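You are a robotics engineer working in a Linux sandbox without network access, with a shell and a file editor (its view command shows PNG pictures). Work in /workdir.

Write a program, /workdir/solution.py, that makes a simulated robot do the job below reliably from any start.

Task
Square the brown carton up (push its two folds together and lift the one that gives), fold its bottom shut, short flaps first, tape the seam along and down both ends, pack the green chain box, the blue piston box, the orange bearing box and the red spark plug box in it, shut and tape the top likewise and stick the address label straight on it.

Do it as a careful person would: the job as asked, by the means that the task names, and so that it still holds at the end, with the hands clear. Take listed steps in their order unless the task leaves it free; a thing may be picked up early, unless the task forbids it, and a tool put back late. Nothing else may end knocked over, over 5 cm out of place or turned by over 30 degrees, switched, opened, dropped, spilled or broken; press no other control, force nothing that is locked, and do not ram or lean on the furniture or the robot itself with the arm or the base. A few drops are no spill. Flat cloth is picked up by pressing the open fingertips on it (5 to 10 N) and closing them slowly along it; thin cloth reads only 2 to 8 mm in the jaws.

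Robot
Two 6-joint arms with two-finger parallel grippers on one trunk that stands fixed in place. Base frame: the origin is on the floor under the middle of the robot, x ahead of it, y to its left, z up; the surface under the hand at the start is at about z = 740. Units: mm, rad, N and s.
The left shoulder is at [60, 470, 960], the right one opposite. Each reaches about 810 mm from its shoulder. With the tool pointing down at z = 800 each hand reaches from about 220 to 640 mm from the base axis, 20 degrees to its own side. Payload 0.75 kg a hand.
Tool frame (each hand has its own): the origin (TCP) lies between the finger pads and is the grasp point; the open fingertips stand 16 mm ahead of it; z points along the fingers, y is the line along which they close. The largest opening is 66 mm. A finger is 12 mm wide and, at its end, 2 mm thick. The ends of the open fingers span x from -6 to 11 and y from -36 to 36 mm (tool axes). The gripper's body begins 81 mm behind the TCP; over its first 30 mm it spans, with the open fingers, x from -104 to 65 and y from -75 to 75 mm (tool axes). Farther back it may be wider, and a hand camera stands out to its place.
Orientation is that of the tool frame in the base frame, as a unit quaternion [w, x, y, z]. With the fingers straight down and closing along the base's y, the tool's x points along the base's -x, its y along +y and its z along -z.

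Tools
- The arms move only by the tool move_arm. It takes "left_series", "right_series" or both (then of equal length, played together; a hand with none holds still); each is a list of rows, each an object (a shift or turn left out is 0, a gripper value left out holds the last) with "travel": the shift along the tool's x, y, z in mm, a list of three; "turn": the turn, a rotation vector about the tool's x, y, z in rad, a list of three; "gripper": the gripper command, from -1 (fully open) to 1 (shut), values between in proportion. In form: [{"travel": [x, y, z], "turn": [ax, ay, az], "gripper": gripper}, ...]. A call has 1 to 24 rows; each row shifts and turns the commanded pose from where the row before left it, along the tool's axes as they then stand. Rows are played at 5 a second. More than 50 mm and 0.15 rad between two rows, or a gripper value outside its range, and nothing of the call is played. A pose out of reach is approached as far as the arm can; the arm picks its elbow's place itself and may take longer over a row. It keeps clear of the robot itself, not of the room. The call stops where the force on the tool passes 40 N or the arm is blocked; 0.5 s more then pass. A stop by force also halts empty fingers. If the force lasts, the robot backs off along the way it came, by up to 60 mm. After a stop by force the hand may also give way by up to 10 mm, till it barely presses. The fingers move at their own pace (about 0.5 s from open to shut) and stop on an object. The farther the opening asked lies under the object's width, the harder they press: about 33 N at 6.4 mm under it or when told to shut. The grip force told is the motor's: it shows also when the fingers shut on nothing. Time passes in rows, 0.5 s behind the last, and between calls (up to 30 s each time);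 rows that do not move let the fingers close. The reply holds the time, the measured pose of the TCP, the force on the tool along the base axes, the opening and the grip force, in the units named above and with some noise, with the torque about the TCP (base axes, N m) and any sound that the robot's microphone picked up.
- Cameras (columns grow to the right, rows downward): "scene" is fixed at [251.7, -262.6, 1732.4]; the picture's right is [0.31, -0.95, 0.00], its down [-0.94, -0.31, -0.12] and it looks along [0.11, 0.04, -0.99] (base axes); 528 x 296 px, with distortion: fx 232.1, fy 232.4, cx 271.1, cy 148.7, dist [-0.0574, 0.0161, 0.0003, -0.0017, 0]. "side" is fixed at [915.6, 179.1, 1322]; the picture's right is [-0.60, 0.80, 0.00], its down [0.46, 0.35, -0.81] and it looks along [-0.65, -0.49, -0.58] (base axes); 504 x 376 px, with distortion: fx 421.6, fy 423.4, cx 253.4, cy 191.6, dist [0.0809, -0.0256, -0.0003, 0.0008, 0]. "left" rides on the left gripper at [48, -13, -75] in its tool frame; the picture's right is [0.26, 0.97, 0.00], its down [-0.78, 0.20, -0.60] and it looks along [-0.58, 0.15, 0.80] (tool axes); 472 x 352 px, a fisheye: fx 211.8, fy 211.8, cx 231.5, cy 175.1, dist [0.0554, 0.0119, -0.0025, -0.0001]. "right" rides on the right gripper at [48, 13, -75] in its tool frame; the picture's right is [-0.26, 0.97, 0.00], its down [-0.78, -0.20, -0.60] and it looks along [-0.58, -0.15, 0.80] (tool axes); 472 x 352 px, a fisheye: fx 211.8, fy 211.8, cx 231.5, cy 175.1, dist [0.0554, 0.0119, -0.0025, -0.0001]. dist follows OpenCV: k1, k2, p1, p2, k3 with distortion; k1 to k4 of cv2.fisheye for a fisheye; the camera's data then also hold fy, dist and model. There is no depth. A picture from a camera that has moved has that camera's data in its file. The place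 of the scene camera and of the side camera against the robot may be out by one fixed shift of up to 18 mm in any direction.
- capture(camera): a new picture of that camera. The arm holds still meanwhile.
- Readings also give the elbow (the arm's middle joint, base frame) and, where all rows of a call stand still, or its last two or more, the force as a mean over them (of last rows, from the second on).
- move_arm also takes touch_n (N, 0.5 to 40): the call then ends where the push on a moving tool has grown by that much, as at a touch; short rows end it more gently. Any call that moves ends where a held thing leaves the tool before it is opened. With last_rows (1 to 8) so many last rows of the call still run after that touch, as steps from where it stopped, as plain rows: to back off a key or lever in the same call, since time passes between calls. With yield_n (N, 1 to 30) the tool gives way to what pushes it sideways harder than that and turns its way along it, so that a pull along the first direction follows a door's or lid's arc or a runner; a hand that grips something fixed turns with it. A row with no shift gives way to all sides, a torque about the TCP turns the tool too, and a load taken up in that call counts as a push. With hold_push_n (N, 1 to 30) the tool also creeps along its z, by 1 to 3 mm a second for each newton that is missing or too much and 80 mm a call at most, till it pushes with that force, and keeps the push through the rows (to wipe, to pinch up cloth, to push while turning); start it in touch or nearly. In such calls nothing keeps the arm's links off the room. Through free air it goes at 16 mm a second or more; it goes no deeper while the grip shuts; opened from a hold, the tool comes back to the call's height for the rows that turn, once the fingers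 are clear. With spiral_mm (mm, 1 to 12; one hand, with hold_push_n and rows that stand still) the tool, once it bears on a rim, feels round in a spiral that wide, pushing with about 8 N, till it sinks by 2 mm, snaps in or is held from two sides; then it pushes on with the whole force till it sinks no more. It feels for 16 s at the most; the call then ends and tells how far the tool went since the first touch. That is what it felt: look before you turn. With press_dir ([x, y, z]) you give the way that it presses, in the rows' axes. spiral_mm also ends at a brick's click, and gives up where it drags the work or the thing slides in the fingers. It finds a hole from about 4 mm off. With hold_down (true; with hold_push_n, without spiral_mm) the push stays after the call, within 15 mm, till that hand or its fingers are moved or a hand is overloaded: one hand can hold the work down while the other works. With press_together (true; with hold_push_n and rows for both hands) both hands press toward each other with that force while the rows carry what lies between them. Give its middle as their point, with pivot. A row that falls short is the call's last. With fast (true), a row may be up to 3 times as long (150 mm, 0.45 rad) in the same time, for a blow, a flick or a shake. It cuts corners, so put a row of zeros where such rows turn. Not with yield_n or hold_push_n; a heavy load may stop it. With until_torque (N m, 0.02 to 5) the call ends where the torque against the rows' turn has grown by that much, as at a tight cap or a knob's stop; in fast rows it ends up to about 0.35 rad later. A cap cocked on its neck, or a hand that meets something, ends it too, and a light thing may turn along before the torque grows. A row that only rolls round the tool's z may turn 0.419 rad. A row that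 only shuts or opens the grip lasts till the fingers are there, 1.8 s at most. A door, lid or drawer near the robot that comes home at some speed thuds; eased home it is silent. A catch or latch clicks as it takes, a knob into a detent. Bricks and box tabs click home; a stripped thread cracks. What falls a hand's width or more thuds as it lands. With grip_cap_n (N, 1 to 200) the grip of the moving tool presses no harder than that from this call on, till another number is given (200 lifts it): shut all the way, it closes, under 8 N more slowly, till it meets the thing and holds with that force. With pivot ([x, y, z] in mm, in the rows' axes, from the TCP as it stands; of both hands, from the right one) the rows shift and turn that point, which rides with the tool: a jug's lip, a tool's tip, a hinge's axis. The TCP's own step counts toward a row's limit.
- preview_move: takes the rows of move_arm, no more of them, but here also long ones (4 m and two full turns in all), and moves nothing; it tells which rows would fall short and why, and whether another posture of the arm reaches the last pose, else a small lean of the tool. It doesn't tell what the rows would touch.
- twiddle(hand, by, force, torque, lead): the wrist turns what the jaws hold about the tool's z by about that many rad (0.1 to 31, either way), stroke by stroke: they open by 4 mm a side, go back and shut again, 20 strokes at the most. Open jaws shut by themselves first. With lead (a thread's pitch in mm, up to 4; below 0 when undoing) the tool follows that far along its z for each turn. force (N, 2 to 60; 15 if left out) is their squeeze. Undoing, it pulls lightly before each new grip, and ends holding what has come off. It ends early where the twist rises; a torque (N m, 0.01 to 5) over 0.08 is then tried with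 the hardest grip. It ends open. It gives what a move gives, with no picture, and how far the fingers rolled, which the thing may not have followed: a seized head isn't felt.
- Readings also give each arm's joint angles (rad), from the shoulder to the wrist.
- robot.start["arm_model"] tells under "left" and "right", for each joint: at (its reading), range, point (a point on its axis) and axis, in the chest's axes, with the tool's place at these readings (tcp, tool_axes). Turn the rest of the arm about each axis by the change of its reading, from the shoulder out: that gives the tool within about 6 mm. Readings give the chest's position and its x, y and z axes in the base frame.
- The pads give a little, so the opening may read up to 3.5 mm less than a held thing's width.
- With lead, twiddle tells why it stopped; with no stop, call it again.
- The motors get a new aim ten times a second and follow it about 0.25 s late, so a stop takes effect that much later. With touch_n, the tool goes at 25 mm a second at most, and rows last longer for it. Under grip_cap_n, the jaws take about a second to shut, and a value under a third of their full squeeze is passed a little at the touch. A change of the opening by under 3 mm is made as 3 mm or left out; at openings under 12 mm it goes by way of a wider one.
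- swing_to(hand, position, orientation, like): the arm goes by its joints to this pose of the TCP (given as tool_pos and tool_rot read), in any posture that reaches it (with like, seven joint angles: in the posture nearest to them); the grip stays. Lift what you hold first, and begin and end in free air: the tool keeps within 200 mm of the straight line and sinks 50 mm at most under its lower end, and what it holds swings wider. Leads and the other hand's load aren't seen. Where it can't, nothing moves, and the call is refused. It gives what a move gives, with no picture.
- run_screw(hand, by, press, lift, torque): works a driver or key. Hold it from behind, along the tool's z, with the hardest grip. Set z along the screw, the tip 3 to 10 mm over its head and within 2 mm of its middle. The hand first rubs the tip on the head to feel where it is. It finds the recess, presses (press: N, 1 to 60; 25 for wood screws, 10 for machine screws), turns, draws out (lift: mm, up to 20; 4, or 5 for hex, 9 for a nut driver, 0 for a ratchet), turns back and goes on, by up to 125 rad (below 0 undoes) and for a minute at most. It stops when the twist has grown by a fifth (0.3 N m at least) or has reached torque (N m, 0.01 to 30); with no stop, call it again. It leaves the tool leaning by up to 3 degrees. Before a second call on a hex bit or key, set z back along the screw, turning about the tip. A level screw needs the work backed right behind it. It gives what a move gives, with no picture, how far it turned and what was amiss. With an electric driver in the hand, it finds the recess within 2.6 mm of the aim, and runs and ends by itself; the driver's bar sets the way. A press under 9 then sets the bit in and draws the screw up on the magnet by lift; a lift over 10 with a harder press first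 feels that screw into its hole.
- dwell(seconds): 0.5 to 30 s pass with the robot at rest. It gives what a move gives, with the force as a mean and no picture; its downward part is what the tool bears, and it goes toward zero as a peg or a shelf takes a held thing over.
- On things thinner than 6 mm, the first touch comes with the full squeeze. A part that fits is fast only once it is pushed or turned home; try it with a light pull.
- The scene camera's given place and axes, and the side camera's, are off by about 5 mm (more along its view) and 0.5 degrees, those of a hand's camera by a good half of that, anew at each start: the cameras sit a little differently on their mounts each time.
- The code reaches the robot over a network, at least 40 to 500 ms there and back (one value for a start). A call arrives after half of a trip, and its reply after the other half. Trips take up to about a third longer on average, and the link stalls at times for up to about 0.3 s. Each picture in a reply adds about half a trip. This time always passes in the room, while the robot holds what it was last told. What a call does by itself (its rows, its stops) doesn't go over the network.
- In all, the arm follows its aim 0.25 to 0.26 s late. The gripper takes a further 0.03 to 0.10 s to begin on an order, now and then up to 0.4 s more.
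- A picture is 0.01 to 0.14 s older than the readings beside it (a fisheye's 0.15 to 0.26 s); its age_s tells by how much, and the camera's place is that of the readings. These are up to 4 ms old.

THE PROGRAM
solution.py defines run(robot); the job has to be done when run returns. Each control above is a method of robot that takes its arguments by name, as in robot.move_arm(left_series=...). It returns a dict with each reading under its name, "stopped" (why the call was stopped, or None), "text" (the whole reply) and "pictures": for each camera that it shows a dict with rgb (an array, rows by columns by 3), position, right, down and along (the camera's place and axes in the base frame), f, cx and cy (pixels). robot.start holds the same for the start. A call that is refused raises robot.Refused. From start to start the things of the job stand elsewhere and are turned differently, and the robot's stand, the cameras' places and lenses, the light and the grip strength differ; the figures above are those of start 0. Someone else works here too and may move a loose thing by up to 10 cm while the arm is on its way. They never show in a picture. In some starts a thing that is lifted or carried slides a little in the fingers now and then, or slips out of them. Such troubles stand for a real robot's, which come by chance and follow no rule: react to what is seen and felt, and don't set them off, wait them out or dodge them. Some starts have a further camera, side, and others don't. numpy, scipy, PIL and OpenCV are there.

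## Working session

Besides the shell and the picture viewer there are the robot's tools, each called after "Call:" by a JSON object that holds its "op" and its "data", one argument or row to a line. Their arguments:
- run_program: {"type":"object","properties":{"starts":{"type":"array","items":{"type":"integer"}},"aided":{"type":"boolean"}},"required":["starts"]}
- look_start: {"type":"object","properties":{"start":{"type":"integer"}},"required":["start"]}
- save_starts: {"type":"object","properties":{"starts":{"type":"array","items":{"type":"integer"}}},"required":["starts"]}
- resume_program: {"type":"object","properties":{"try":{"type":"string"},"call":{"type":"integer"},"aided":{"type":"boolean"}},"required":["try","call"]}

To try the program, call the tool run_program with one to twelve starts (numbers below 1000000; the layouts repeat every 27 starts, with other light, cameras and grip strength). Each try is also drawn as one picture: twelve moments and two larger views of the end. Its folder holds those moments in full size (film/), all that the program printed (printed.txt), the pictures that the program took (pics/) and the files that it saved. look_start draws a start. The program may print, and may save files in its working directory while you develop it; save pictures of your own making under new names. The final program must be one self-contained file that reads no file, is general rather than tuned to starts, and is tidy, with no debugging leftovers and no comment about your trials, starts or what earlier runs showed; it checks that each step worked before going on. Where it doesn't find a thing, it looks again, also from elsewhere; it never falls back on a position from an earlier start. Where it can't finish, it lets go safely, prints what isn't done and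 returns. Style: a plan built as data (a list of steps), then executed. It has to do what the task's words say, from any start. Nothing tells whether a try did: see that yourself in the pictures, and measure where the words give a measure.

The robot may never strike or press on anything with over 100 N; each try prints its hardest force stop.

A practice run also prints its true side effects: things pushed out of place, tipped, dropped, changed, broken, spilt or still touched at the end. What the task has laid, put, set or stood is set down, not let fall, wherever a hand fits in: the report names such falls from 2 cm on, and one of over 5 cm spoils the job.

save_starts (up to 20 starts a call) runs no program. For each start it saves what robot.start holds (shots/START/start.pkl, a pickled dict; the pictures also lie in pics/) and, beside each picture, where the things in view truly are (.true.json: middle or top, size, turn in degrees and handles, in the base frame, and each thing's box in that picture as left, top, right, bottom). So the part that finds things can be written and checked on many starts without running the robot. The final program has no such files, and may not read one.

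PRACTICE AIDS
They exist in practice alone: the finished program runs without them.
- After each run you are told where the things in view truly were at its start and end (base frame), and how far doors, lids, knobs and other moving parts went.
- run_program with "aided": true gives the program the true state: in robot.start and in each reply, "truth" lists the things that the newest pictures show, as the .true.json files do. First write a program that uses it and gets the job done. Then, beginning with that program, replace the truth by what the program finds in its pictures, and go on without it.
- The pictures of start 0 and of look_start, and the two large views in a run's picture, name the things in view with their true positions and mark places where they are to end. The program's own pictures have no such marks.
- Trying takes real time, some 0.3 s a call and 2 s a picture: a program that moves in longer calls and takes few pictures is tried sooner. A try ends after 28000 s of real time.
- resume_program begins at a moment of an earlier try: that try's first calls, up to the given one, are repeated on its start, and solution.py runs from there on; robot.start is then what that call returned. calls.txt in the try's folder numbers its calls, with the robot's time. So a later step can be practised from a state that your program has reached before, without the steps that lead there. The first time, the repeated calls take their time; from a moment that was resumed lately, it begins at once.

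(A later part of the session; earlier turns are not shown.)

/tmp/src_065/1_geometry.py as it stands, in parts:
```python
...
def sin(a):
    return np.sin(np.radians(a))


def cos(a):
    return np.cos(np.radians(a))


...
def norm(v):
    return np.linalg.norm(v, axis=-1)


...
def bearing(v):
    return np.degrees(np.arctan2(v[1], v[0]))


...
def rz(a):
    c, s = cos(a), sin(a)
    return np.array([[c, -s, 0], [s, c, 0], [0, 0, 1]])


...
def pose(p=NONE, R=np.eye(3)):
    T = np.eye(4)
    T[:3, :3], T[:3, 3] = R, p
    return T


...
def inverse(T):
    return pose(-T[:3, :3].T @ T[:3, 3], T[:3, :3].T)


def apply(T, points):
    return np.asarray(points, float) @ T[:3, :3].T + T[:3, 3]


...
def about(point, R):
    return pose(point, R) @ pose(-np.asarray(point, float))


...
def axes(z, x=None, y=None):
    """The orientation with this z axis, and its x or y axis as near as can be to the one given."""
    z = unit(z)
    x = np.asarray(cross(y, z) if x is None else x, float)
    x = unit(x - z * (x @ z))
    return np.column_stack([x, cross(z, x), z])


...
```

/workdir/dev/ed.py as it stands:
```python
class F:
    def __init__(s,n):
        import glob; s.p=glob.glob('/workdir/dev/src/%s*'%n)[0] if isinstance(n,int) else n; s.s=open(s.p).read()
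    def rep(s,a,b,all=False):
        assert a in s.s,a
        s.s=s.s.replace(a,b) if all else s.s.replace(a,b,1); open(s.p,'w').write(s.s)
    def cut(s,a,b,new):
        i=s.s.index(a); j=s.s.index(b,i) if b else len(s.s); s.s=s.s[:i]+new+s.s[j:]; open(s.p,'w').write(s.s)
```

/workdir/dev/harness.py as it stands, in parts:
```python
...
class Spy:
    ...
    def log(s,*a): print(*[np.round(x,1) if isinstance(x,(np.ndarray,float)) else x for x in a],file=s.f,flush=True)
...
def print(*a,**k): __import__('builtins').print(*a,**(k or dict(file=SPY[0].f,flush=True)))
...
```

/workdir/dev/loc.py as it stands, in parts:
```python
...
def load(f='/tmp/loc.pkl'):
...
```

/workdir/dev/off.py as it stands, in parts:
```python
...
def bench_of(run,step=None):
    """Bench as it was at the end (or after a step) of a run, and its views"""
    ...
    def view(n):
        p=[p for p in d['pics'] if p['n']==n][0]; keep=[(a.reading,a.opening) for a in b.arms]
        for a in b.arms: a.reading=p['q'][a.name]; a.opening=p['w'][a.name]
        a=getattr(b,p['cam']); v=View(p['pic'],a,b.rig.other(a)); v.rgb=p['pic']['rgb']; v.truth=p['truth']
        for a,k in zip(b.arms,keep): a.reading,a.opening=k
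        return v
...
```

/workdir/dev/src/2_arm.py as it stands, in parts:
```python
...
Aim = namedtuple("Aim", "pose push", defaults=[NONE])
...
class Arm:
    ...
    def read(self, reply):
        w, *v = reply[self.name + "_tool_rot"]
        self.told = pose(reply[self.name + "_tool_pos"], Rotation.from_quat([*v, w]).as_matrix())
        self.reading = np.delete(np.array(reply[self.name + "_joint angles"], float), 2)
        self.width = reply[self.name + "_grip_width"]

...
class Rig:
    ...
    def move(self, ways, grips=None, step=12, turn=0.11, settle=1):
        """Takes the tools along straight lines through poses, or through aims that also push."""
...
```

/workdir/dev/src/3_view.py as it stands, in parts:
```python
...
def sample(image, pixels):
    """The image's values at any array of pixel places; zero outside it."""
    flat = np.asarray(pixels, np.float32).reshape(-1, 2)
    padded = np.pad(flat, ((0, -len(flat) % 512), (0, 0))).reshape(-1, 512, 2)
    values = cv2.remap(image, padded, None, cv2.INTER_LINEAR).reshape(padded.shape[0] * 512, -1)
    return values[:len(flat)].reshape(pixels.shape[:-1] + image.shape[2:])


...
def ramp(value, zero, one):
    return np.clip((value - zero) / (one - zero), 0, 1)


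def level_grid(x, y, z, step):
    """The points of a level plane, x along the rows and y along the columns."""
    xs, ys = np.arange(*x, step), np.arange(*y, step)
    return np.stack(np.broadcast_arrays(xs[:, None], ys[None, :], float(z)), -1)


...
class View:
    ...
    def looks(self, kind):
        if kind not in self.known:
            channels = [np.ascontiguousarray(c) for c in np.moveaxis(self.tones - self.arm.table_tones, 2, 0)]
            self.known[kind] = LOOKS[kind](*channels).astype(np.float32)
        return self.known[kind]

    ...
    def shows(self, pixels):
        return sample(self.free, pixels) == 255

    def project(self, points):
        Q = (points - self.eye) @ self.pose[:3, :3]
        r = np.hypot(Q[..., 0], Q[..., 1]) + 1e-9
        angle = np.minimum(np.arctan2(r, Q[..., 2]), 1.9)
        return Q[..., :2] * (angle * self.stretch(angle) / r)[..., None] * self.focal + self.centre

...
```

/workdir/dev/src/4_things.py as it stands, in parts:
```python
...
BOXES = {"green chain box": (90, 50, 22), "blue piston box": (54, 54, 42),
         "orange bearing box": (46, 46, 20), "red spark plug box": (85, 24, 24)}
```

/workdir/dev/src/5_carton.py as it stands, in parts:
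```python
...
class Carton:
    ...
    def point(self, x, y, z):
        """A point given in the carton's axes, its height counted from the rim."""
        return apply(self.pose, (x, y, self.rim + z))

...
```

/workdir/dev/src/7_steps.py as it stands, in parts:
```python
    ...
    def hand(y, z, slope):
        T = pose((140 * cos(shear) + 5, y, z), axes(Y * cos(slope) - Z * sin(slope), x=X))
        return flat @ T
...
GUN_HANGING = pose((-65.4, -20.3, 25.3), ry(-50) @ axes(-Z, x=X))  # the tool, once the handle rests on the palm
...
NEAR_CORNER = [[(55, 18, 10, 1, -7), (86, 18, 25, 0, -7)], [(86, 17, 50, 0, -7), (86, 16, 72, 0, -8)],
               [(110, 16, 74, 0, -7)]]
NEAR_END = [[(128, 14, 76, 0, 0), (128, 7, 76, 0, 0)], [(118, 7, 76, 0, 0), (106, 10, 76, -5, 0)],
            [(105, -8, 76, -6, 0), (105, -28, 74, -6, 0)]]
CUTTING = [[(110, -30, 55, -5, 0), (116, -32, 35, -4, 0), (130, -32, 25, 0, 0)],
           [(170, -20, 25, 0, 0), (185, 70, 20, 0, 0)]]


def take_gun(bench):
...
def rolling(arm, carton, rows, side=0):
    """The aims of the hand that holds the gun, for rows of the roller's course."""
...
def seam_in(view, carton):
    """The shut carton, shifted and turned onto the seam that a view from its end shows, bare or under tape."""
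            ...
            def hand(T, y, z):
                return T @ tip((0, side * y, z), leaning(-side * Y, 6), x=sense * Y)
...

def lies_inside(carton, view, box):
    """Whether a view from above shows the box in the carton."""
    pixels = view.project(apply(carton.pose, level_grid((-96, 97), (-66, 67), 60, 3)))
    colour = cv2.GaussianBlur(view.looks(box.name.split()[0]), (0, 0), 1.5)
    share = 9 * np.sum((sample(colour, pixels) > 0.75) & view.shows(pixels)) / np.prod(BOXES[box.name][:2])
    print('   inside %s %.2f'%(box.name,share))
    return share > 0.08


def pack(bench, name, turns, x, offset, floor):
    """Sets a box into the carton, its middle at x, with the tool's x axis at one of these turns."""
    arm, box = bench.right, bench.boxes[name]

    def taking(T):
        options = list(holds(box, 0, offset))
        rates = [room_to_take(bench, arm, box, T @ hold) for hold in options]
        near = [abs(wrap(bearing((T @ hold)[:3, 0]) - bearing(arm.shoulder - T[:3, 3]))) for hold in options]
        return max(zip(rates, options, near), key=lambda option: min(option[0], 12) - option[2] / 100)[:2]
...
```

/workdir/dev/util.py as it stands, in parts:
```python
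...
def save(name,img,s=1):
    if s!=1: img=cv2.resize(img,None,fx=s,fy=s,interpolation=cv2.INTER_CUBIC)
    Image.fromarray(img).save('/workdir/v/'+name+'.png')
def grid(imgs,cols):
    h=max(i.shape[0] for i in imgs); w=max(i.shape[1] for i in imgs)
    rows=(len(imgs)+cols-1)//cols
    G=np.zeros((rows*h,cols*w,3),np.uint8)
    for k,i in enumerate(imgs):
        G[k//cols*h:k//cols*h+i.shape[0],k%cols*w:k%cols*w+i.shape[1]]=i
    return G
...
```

```bash
cd /workdir; sed -n '/^def tape_gun/,/^def address/p' dev/src/4_things.py; sed -n '/^def draw/,$p' dev/off.py; cat > /tmp/v1.py <<'EOF'
from off import *
import util
b=bench_of('074_start66'); ps=[p for p in b.d['pics'] if p['cam']=='left']
print([p['n'] for p in ps])
print([ (p['n'],p['truth'].get('red tape gun')) for p in b.d['pics'] if p['n'] in (160,161,181)])
ims=[]
for n in (145,158,161,164):
    v=b.view(n); im=v.rgb.copy()
    ims.append(cv2.resize(im[0:200,120:390],None,fx=2.6,fy=2.6,interpolation=cv2.INTER_CUBIC))
util.save('a',util.grid(ims,2))
EOF
dev/py /tmp/v1.py
```

```text
def tape_gun():
    parts = [((-153, -28, 14), (-34, -8, 44)), ((-14, -41, 0), (85, 58, 58)), ((85, -62, 2), (153, -15, 56))]
    zones = [("red", 1, (-150, -38), (-28, -8)), ("red", -0.5, (-150, -45), (-48, -36)),
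             ("red", -0.5, (-150, -45), (0, 12)), ("red", 1, (10, 60), (-16, 33)),
             ("orange", 0.3, (72, 88), (-12, 28)), ("orange", 0.3, (15, 55), (46, 60))]
    return Gun("tape gun", parts, zones, 52, np.arange(-60, 61, 4), 0.9, "red")


def address_label():
def draw(v,solids,col=(0,255,0),img=None,lines=None):
    img=v.rgb.copy() if img is None else img
    P=(lines or edges(solids,4))[0]; P=P[~hidden(P,v.eye,solids)]
    for x,y in v.project(P):
        if 0<=x<img.shape[1] and 0<=y<img.shape[0]: img[int(y+.5)%img.shape[0],int(x+.5)%img.shape[1]]=col
    return img
[142, 145, 152, 155, 158, 161, 164, 202]
[(160, {'name': 'red tape gun', 'centre': [431.0, -152.0, 1067.0], 'size': [307.0, 125.0, 58.0], 'yaw': 63.0, 'tilt': 92, 'foot_top_z': [912.0, 1222.0], 'handles': [[415.0, -145.0, 1160.0]]}), (161, {'name': 'red tape gun', 'centre': [431.0, -152.0, 1067.0], 'size': [307.0, 125.0, 58.0], 'yaw': 62.0, 'tilt': 92, 'foot_top_z': [912.0, 1222.0], 'handles': [[415.0, -145.0, 1160.0]]}), (181, {'name': 'red tape gun', 'centre': [202.0, 30.0, 960.0], 'size': [307.0, 125.0, 58.0], 'yaw': -37.0, 'tilt': 91, 'foot_top_z': [849.0, 1071.0], 'handles': [[127.0, 87.0, 976.0]]})]
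```

View /workdir/v/a.png

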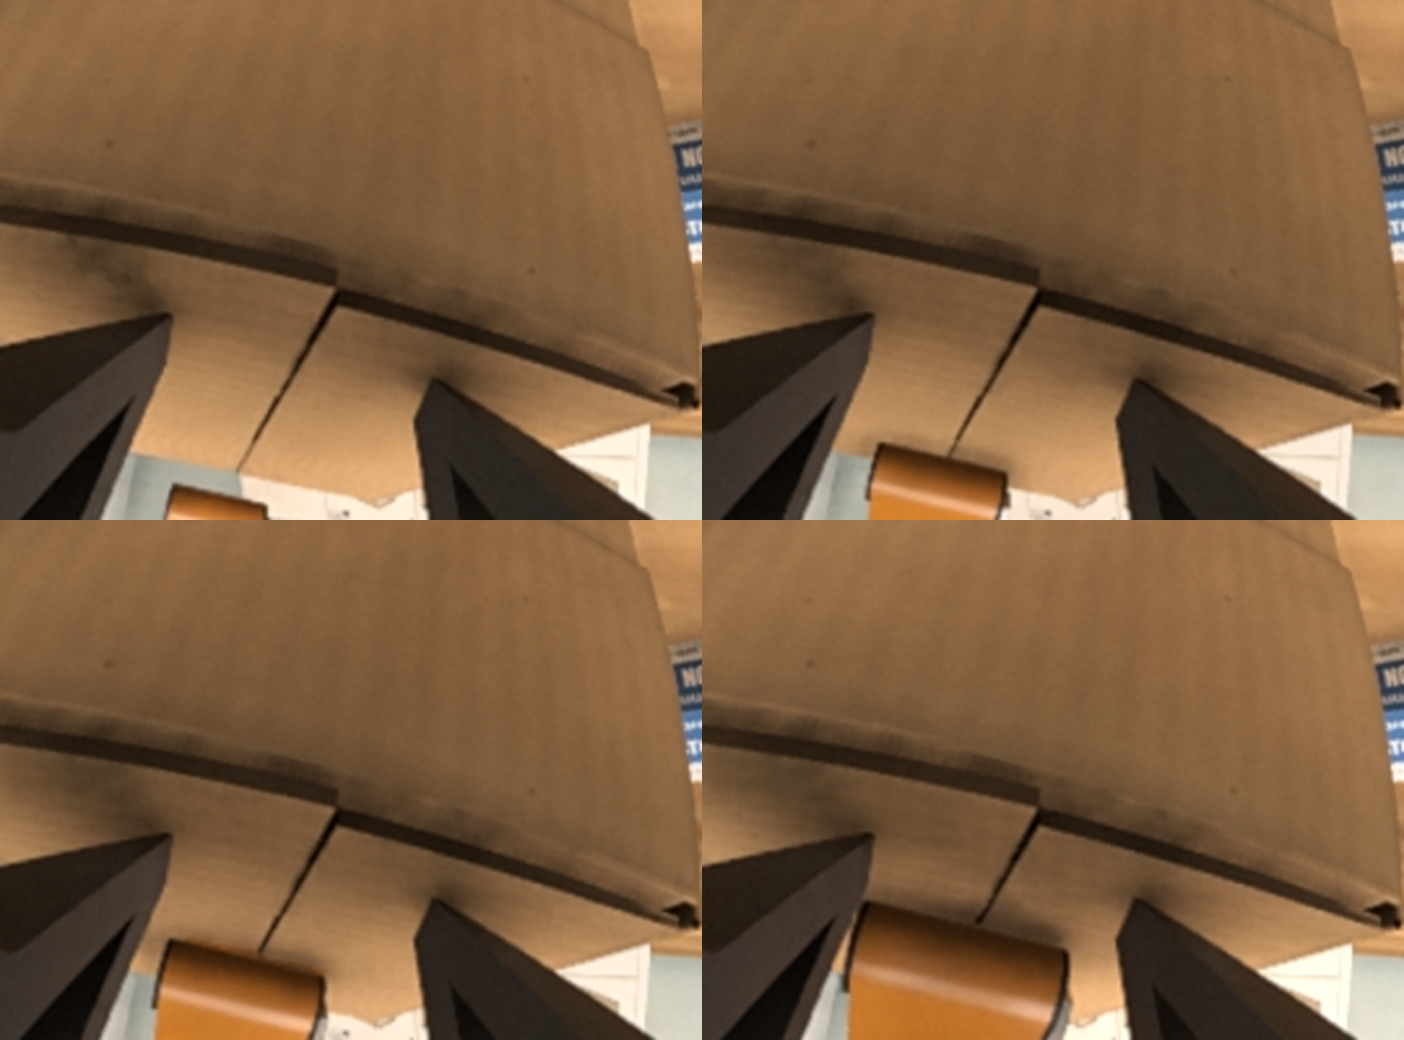

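```bash
cd /workdir; for r in 071_start66 073_start69 073_start59; do echo $r; awk '/== tape the bottom seam/{c++} c==1' runs/$r/log.txt | sed -n '22,36p' | cut -c1-150; done; ls runs/074_start66 runs/074_start66/pics | head -30
```

```text
071_start66
      steer x31 z15 model 12 seen 4 k0.74 seam 1.0 0.0
#157 397s L [325 -62 941] e[ 2 -1 -2] w50.0 f14 heard: rip
#158 399s L [377  48 943] e[ 1 -1  0] w0.0 f13
#159 405s L [458 -62 973] e[-3 -1  2] w0.0 f22
#160 406s L [461 -65 961] e[-2 -3  3] w0.0 f23
#161 409s L [445 -90 915] e[ 0 -3  1] p[  0   0 -15] w0.0 f16
#162 414s R [ 282  -23 1111] e[ 0 -2 -4] p[ 0  0 -7] w21.8 f12 heard: rip, rip
#163 420s R [ 184   47 1004] e[ 1 -2 -9] p[ 0  0 -8] w21.8 f15 heard: rip
#164 422s R [158  63 993] e[ -4  -2 -13] p[ 0  0 -7] w21.8 f16 heard: rip
#165 424s R [145  75 984] e[ 0 -1 -8] w21.8 f7
#166 426s R [163  65 981] e[  0   1 -13] p[ 4 -3  0] w21.8 f20 heard: rip
#167 427s R [164  63 970] e[ 1  0 -1] p[ 4 -3  0] w21.8 f7
#168 431s R [ 243    1 1060] e[-1  0 -7] w21.8 f15
#169 435s R [ 208   22 1167] e[-5 -1 -4] w21.8 f22 heard: snap
#170 436s L [462 -65 949] e[ 0 -3 -9] w0.0 f6
073_start69
      steer x31 z17 model 3 seen -2 k0.80 seam 1.0 0.5
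#178 406s L [324 -66 939] e[ 2 -2 -4] w50.0 f8
#179 408s L [373  44 945] e[ 2 -3  2] w0.0 f12
#180 414s L [ 440  -42 1065] e[-1 -1  4] w0.0 f19
#181 415s L [464 -62 963] e[ 1 -2  4] w0.0 f23
#182 418s L [447 -88 913] e[ 1 -4 -1] p[  0   0 -18] w0.0 f22
#183 424s R [ 282  -26 1116] e[1 0 1] p[ 0  0 -7] w21.7 f8 heard: rip, rip, rip
#184 429s R [ 180   40 1009] e[ 2  1 -4] p[ 0  0 -8] w21.9 f12
#185 431s R [ 152   55 1001] e[-3  2 -6] p[ 0  0 -7] w21.9 f12 heard: rip
#186 432s R [138  65 989] e[ 0  1 -3] w21.7 f1
#187 434s R [154  56 984] e[ -3   3 -10] p[ 4 -3  0] w21.9 f22 heard: rip
#188 436s R [157  55 961] e[-3  4 -2] p[ 5 -3  0] w21.9 f6
#189 440s R [ 239   -2 1059] e[-3  4 -6] w21.9 f14 heard: snap
#190 443s R [ 205   19 1168] e[-5  3 -3] w21.9 f20
#191 444s L [463 -62 950] e[ 1 -3 -8] w0.0 f6
073_start59
      steer x30 z13 model -4 seen -1 k0.74 seam 3.0 -1.5
#180 394s L [312 -64 941] e[ 2 -1 -2] w50.4 f13
#181 395s L [353  48 945] e[ 1 -3  2] w0.0 f10
#182 401s L [447 -52 972] e[ 0 -3  1] w0.0 f17
#183 402s L [449 -53 959] e[ 0 -3  1] w0.0 f16
#184 405s L [439 -81 918] e[ 4 -4  4] p[  0   0 -18] w0.0 f21
#185 410s R [ 273  -18 1110] e[ 1  0 -5] p[ 0  0 -7] w21.6 f12 heard: rip, rip, rip
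#186 416s R [ 170   44 1007] e[ 1  0 -6] p[ 0  0 -8] w21.6 f13
#187 417s R [142  59 997] e[-3  1 -9] p[ 0  0 -7] w21.6 f13 heard: rip
#188 419s R [129  69 987] e[ 1  0 -5] w21.6 f5
#189 420s R [142  59 985] e[ -5   2 -10] p[ 4 -3  0] w21.8 f23 heard: rip
#190 422s R [146  58 960] e[-4  2 -3] p[ 5 -3  0] w22.1 f6 heard: rip
#191 426s R [ 229    3 1059] e[-4  1 -6] w22.1 f15 heard: snap
#192 430s R [ 195   23 1167] e[-5  1 -4] w22.1 f19
#193 431s L [449 -52 952] e[ 0 -1 -6] w0.0 f6
runs/074_start66:
calls.txt
dump.pkl
film
film.png
keys.pkl
log.txt
pics
printed.txt
snaps.pkl
solution.py

runs/074_start66/pics:
175_left.json
175_left.png
177_scene.json
177_scene.png
178_left.json
178_left.png
180_scene.json
180_scene.png
182_scene.json
182_scene.png
184_scene.json
184_scene.png
185_left.json
185_left.png
187_scene.json
187_scene.png
188_left.json
```

```bash
cd /workdir; cat > /tmp/e1.py <<'EOF'
from ed import F
f=F(7)
f.cut('def rolling(','def roll_pressing','''def rolling(arm, carton, rows):
    """The aims of the hand that holds the gun, for rows of the roller's course."""
    aims = []
    for x, z, slope, along, upward in rows:
        R = axes(carton.across, x=-Z * cos(slope) - carton.along * sin(slope)) @ GUN_HANGING[:3, :3]
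        aims.append(Aim(pose(carton.point(x, 0, z) - R @ arm.load.nose, R), along * carton.along + upward * Z))
    return aims


''')
f.rep('''    carton = seam_in(view, bench.carton)
    x, y, z = apply(inverse(carton.pose) @ arm.at, arm.load.nose)
''','''    if apply(inverse(bench.carton.pose) @ arm.at, arm.load.nose)[0] < -75:
        bench.carton = seam_in(view, bench.carton)
    carton = bench.carton
    x, y, z = apply(inverse(carton.pose) @ arm.at, arm.load.nose)
''')
f.rep(",(inverse(bench.carton.pose)@carton.pose)[1,3].round(1),round(bearing(carton.along)-bearing(bench.carton.along),1))",",carton.pose[:2,3].round(1),round(bearing(carton.along),1))")
f.rep('''def tape_seam(bench):''','''def roll_down(bench, track):
    """Rolls round the near corner and down that end; a little aside if the tape is not heard to come off the reel."""
    arm, sounds = bench.right, bench.rig.sounds
    for number, (side, turn) in enumerate(NEAR_TRACKS):
        course = replace(track, pose=track.pose @ about((105, 0, 0), rz(turn)) @ pose(side * Y))
        for leg in NEAR_END if number else NEAR_CORNER + NEAR_END:
            sounds.clear()
            bench.move({arm: rolling(arm, course, leg)}, step=8)
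        if "rip" in sounds:
            break
    for leg in CUTTING:
        bench.move({arm: rolling(arm, course, leg)}, step=12)


def tape_seam(bench):''')
f.cut('    for leg in NEAR_CORNER + NEAR_END:\n        bench.move({right','    bench.move({left: pressing[0]}, step=15','    roll_down(bench, track)\n')
f.rep('CUTTING = [','NEAR_TRACKS = [(-5, -3), (-15, -8), (6, 2)]  # shifts and turns of the course, in the order in which they are tried\nCUTTING = [')
f.rep('hand(carton.pose, 57, 175), hand(carton.pose, 57, 78)','hand(carton.pose, 53, 175), hand(carton.pose, 53, 78)')
EOF
dev/py /tmp/e1.py; echo "NEAR_TRACKS=[(0,1),(0,-6),(-12,1)]" > dev/patch.py; dev/build "STOP='tape the bottom'" TRACE=True
cat > /tmp/v2.py <<'EOF'
from off import *
import glob,re
for run in sorted(glob.glob('/workdir/runs/073*'))+['/workdir/runs/071_start66','/workdir/runs/071_start72']:
    b=bench_of(run,'push the carton aside')
    L=open(run+'/log.txt').read().split('\n'); n=0; out=[]
    for l in L:
        m=re.match(r'#(\d+)',l)
        if m: n=int(m.group(1))
        if l.startswith('   inside'):
            v=b.view(n+1); px=v.project(apply(b.carton.pose, level_grid((-96, 97), (-66, 67), 60, 3)))
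            t=v.tones-v.arm.table_tones; r,bb=t[...,0],t[...,1]; s=''
            for name,c in (('o',v.looks('orange')),('b',v.looks('blue')),('g',v.looks('green')),('r',ramp(r,0.15,0.35)*ramp(bb,0.0,0.1))):
                c=cv2.GaussianBlur(c.astype(np.float32),(0,0),1.5); s+=' %s%4d'%(name,9*np.sum((sample(c,px)>0.75)&v.shows(px)))
            out.append(l.split()[1][0]+':'+s)
    print(run[-7:],' | '.join(out))
EOF
dev/py /tmp/v2.py
```

```text
2406 solution.py
start59 o: o 423 b   0 g   0 r   0 | b: o 162 b 873 g   0 r   0 | g: o  90 b  63 g2277 r   0 | r: o 144 b  81 g 540 r1080
start62 o: o 486 b   0 g   0 r   0 | b: o 315 b 873 g   0 r   0 | g: o 378 b  99 g1818 r   0 | r: o 378 b 108 g 459 r 873 | r: o 792 b  36 g1080 r1008
start65 o: o 387 b   0 g   0 r   0 | b: o 315 b 720 g   0 r   0 | g: o 558 b 882 g   0 r   0 | g: o 396 b 117 g1836 r   0 | r: o 387 b 117 g 486 r 927
start68 o: o   0 b   0 g   0 r   0 | o: o 450 b   0 g   0 r   0 | b: o 378 b 873 g   0 r   0 | g: o 396 b   0 g2421 r   0 | r: o 369 b   0 g 603 r 918
start69 o: o 486 b   0 g   0 r   0 | b: o 180 b 738 g   0 r   0 | g: o 180 b   9 g1935 r   0 | r: o 144 b   9 g 450 r 900 | r: o 279 b   0 g 945 r 738
start73 o: o 495 b   0 g   0 r   0 | b: o 306 b 801 g   0 r   0 | g: o 324 b  81 g2016 r   0 | r: o 270 b 108 g 360 r 945
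start66 o: o 486 b   0 g   0 r   0 | b: o  99 b 864 g   0 r   0 | g: o 297 b   0 g2025 r   0 | r: o  90 b  36 g 477 r 999
start72 o: o 522 b   0 g   0 r   0 | b: o 378 b 720 g   0 r   0 | g: o 378 b   0 g2187 r   0 | r: o 450 b   0 g 369 r1035
```

Call:
{"op": "resume_program", "data": {
  "try": "071_start66",
  "call": 135,
  "aided": true
}}

```text
start 66: the program ran to its end; ended at 450 s after 53 calls; force stops 0; side effects: tape gun is still touched; picture: runs/075_start66/film.png
truly, at the start (base frame, mm): brown carton middle [443.0, -156.0, 742.0], turned -110.0 degrees; green chain box middle [323.0, 81.0, 751.0], turned 140.0 degrees; brown carton inside top [401.0, -141.0, 813.0], turned -110.0 degrees; blue piston box middle [467.0, 42.0, 761.0], turned 113.0 degrees; orange bearing box middle [603.0, 45.0, 750.0], turned 59.0 degrees; red spark plug box middle [365.0, 210.0, 752.0], turned 167.0 degrees; address label middle [572.0, 181.0, 815.0], turned -95.0 degrees; brown carton back bottom flap middle [315.0, -259.0, 751.0], turned to 0.0 degrees (shut 90.0, open 0.0); brown carton front bottom flap middle [362.0, -127.0, 742.0], turned to 0.0 degrees (shut 90.0, open 0.0); brown carton left bottom flap middle [376.0, -100.0, 748.0], turned to 0.0 degrees (shut 90.0, open 0.0); brown carton back wall middle [396.0, -288.0, 751.0], turned to 178.0 degrees (shut 90.0, open 0.0); brown carton left wall middle [453.0, -128.0, 748.0], turned to 2.0 degrees (shut 90.0, open 0.0); brown carton back top flap middle [477.0, -317.0, 751.0], turned to 0.0 degrees (shut 90.0, open 0.0); brown carton left top flap middle [531.0, -156.0, 748.0], turned to 0.0 degrees (shut 90.0, open 0.0); brown carton front top flap middle [524.0,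 -185.0, 742.0], turned to 0.0 degrees (shut 90.0, open 0.0); label feeder middle [598.0, 179.0, 777.0], turned -95.0 degrees
truly, at the end (base frame, mm): brown carton middle [350.0, -176.0, 861.0], turned -31.0 degrees; green chain box middle [323.0, 81.0, 751.0], turned 140.0 degrees; brown carton inside top [387.0, -115.0, 906.0], turned -31.0 degrees; blue piston box middle [467.0, 51.0, 761.0], turned 107.0 degrees; orange bearing box middle [603.0, 45.0, 750.0], turned 59.0 degrees; red spark plug box middle [365.0, 210.0, 752.0], turned 167.0 degrees; address label middle [572.0, 181.0, 815.0], turned -95.0 degrees; red tape gun middle [220.0, -8.0, 1126.0], turned -27.0 degrees; brown carton left bottom flap middle [332.0, -83.0, 908.0], turned to 90.0 degrees (shut 90.0, open 0.0); white linen tray middle [385.0, 460.0, 760.0], turned -90.0 degrees; brown carton left wall middle [302.0, -63.0, 861.0], turned to 87.9 degrees (shut 90.0, open 0.0); brown carton front bottom flap middle [368.0, -146.0, 912.0], turned to 90.3 degrees (shut 90.0, open 0.0); brown carton back bottom flap middle [410.0, -86.0, 912.0], turned to 90.3 degrees (shut 90.0, open 0.0); brown carton back wall middle [429.0, -56.0, 861.0], turned to 92.1 degrees (shut 90.0, open 0.0); brown carton right bottom flap middle [447.0, -149.0, 908.0], turned to 90.0 degrees (shut 90.0, open 0.0); label feeder middle [598.0, 179.0, 777.0], turned -95.0 degrees
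truly, parts that move: brown carton back bottom flap turns from 90 (shut) to 0 (open) degrees: 0 at the start, 0 to 90.3 on the way, 90.3 at the end; brown carton front bottom flap turns from 90 (shut) to 0 (open) degrees: 0 at the start, 0 to 90.4 on the way, 90.3 at the end; brown carton left bottom flap turns from 90 (shut) to 0 (open) degrees: 0 at the start, 0 to 90 on the way, 90 at the end; brown carton back wall turns from 90 (shut) to 0 (open) degrees: 178 at the start, 91.9 to 178 on the way, 92.1 at the end; brown carton left wall turns from 90 (shut) to 0 (open) degrees: 2 at the start, 2 to 88.1 on the way, 87.9 at the end; brown carton back top flap turns from 90 (shut) to 0 (open) degrees: 0 at the start, 0 to 2.2 on the way, 2 at the end; brown carton left top flap turns from 90 (shut) to 0 (open) degrees: 0 at the start, -1.3 to 0 on the way, -1.2 at the end; brown carton front top flap turns from 90 (shut) to 0 (open) degrees: 0 at the start, 0 to 3.1 on the way, 1 at the end
```

```bash
cd /workdir; cut -c1-150 runs/075_start66/log.txt | sed -n '26,80p'
```

```text
#159 395s R [ 430 -133 1116] e[-4  2 -4] p[-2  1 -7] w21.8 f12 heard: rip, rip
      roller true [-13  11  18] model [-11   9  14] aim [-18   6  18] twist [-4  0  0] carton [7 0] 1
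      steer x-11 z14 model 9 seen 1 k0.75 seam [ 390.3 -112.4] 144.0
#162 398s R [ 394 -108 1118] e[-4  3 -3] p[-2  1 -7] w21.8 f14 heard: rip
      roller true [32 13 18] model [32 10 15] aim [25  8 18] twist [-5  1  0] carton [7 0] 1
      steer x32 z15 model 10 seen 4 k0.76 seam [ 390.3 -112.4] 144.0
#165 401s L [324 -61 939] e[ 1  0 -4] w50.0 f12 heard: rip
#166 403s L [377  47 943] e[ 1 -1  0] w0.0 f12
#167 408s L [462 -64 961] e[-1 -2  3] w0.0 f23
#168 412s L [447 -90 915] e[ 1 -3  1] p[  0   0 -18] w0.0 f21
#169 417s R [ 280  -27 1111] e[ 0 -3 -4] p[ 0  0 -7] w21.8 f11 heard: rip, rip
      roller true [83 11 18] model [81 11 15] aim [86  6 18] twist [-1  1  0] carton [ 7 -3] 1
#171 423s R [ 182   43 1006] e[ 0 -2 -7] p[ 0  0 -8] w21.8 f15
      roller true [81  6 16] model [83 10 12] aim [86  6 16] twist [0 3 1] carton [ 7 -3] 1
#173 425s R [155  59 994] e[ -4  -2 -13] p[ 0  0 -7] w21.8 f16 heard: rip
      roller true [112   9   6] model [111  12   5] aim [110   6  16] twist [0 3 0] carton [ 7 -3] 1
#175 428s R [142  70 983] e[ 0 -2 -9] w21.8 f17
      roller true [125   7   2] model [125  10   2] aim [128   7   7] twist [0 4 0] carton [ 7 -3] 1
#177 430s R [160  60 982] e[ -1   0 -13] p[ 4 -3  0] w21.8 f21 heard: rip
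      roller true [113  -7  -5] model [105   8   0] aim [106   6  10] twist [ 0  3 -2] carton [1 3] 5
#179 432s R [163  59 961] e[ 0  1 -2] p[ 5 -3  0] w21.8 f5 heard: rip
      roller true [113  -8 -35] model [104   6 -28] aim [105   6 -28] twist [-1  3 -3] carton [1 3] 5
#181 437s R [ 240    2 1059] e[-4  1 -7] w22.2 f16 heard: rip
      roller true [148  -5 -38] model [131  10 -37] aim [130   7 -32] twist [-5  3 -4] carton [1 3] 5
#183 441s R [ 206   24 1167] e[-7  0 -4] w22.2 f22 heard: snap
      roller true [204  -4  68] model [188  13  67] aim [185   8  70] twist [-7  3 -3] carton [1 3] 5
#185 444s L [463 -63 950] e[ 0 -1 -8] w0.0 f14
#186 448s L [ 320  328 1025] e[ 0 -2  1] w65.9 f10
   T#187 pic23 BB:90 BW:92 FB:90 LB:90 LW:87 RB:90 | carton [350, -176, 861] y-31.0 t90 | inside [387, -115, 906] y-31.0 tNone | gun [220, -8, 1126] y
   -> resume at 188
```

```bash
cd /workdir; for r in 071_start66 073_start69 073_start59 073_start65 073_start73 071_start72 071_start64 071_start58 073_start68 073_start62; do echo $r; awk '/^==/{st=$0} /T#/{ if (match($0,/carton \[[^]]*\] y[-0-9.]*/)) c=substr($0,RSTART+7,RLENGTH-7); if (st ~ /take the tape/) printf "%s -> ", c; if (st ~ /== tape/) printf "%s", c} /^   cover/{print " => "$4}' runs/$r/log.txt | head -4; done
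```

```text
071_start66
[346, -164, 861] y-35.0 -> [351, -178, 861] y-30.0 => 9999200000000000
[351, -178, 861] y-30.0 -> [347, -174, 861] y-33.0 => 9999300000000000
[347, -174, 861] y-33.0 -> [350, -186, 861] y-31.0 => 9999500000000000
[350, -186, 861] y-31.0 -> [350, -186, 861] y-31.0 -> [361, -202, 861] y-24.0 => 9999300000000000
073_start69
[349, -170, 861] y-33.0 -> [355, -184, 861] y-28.0 => 9999200000000000
[355, -184, 861] y-28.0 -> [352, -179, 861] y-30.0 => 9999600000000000
[352, -179, 861] y-30.0 -> [355, -179, 861] y-30.0 => 9999999999999930
073_start59
[350, -167, 861] y-30.0 -> [349, -176, 861] y-28.0 => 9999999999999900
073_start65
[349, -168, 861] y-33.0 -> [349, -169, 861] y-33.0 => 9999999999999960
073_start73
[345, -172, 861] y-34.0 -> [345, -174, 861] y-34.0 => 9999999999999930
071_start72
[340, -175, 861] y-30.0 -> [336, -180, 861] y-30.0 => 9999999980000000
[355, -172, 792] y149.0 -> [355, -173, 792] y149.0 => 9999999994000039
071_start64
[338, -177, 861] y-29.0 -> [340, -188, 861] y-26.0 => 9999999999999910
071_start58
[337, -179, 861] y-29.0 -> [341, -186, 861] y-26.0 => 9999999950000000
073_start68
[339, -171, 861] y-28.0 -> [337, -173, 861] y-27.0 => 9999999999999993
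[337, -173, 861] y-27.0 -> [332, -167, 861] y-30.0 => 9999999999999991
[332, -167, 861] y-30.0 -> [334, -164, 861] y-31.0 => 9999999999999992
073_start62
[348, -168, 861] y-34.0 -> [341, -181, 861] y-33.0 => 9999999999999920
[360, -173, 792] y149.0 -> [355, -170, 792] y148.0 => 9999300000999999
[355, -170, 792] y148.0 -> [353, -166, 792] y145.0 => 9999200000999999
[353, -166, 792] y145.0 -> [350, -162, 792] y143.0 => 9999999985999999
```

```bash
cd /workdir; rm dev/patch.py; cat > /tmp/e1.py <<'EOF'
from ed import F
f=F(7)
f.cut('def roll_down(','def tape_seam','''def roll_down(bench, track):
    """Rolls round the near corner and down that end; again a little aside if the tape is not heard to unreel."""
    arm, sounds = bench.right, bench.rig.sounds
    askew = np.degrees(apply(inverse(bench.carton.pose), track.pose[:3, 3])[1] / norm(arm.load.nose))
    for side in (0, 10, -10):
        course = replace(track, pose=track.pose @ about((105, 0, 0), rz(SKEW - askew)) @ pose(side * Y))
        for leg in NEAR_END if side else NEAR_CORNER + NEAR_END:
            sounds.clear()
            bench.move({arm: rolling(arm, course, leg)}, step=8)
        if "rip" in sounds:
            break
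    for leg in CUTTING:
        bench.move({arm: rolling(arm, course, leg)}, step=12)


''')
f.cut('NEAR_TRACKS = ','CUTTING = [','')
f.rep('''(185, 70, 20, 0, 0)]]
''','''(185, 70, 20, 0, 0)]]
SKEW = -3.5  # the roller meets the near end with its edge on the holding hand's side, so as not to turn the carton
''')
f.cut('def lies_inside','def pack(','''def lies_inside(carton, view, box):
    """Whether a view from above shows the box in the carton."""
    pixels, hue = view.project(apply(carton.pose, level_grid((-96, 97), (-66, 67), 60, 3))), box.name.split()[0]
    strong = sample(cv2.GaussianBlur(view.looks(hue), (0, 0), 1.5), pixels) > (0.35 if hue == "red" else 0.75)
    print('   inside %s %.0f'%(box.name,9*np.sum(strong & view.shows(pixels))))
    return 9 * np.sum(strong & view.shows(pixels)) > 0.08 * np.prod(BOXES[box.name][:2])


''')
EOF
dev/py /tmp/e1.py; sed -i "s/('r',ramp(r,0.15,0.35)\*ramp(bb,0.0,0.1))/('r',v.looks('red')*0.75\/0.35)/; s/(('o',v.looks('orange')),('b',v.looks('blue')),('g',v.looks('green')),('r',\(.*\))):/(('r',\1),):/" /tmp/v2.py; dev/py /tmp/v2.py; dev/build AGAIN=True
```

```text
start59 o: r   0 | b: r   0 | g: r   0 | r: r1215
start62 o: r   0 | b: r   0 | g: r   0 | r: r1134 | r: r1494
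start65 o: r   0 | b: r   0 | g: r   0 | g: r   0 | r: r1125
start68 o: r   0 | o: r   0 | b: r   0 | g: r   0 | r: r1287
start69 o: r   0 | b: r   0 | g: r   0 | r: r 945 | r: r1413
start73 o: r   0 | b: r   0 | g: r   0 | r: r1206
start66 o: r   0 | b: r   0 | g: r   0 | r: r1197
start72 o: r   0 | b: r   0 | g: r   0 | r: r1215
2404 solution.py
```

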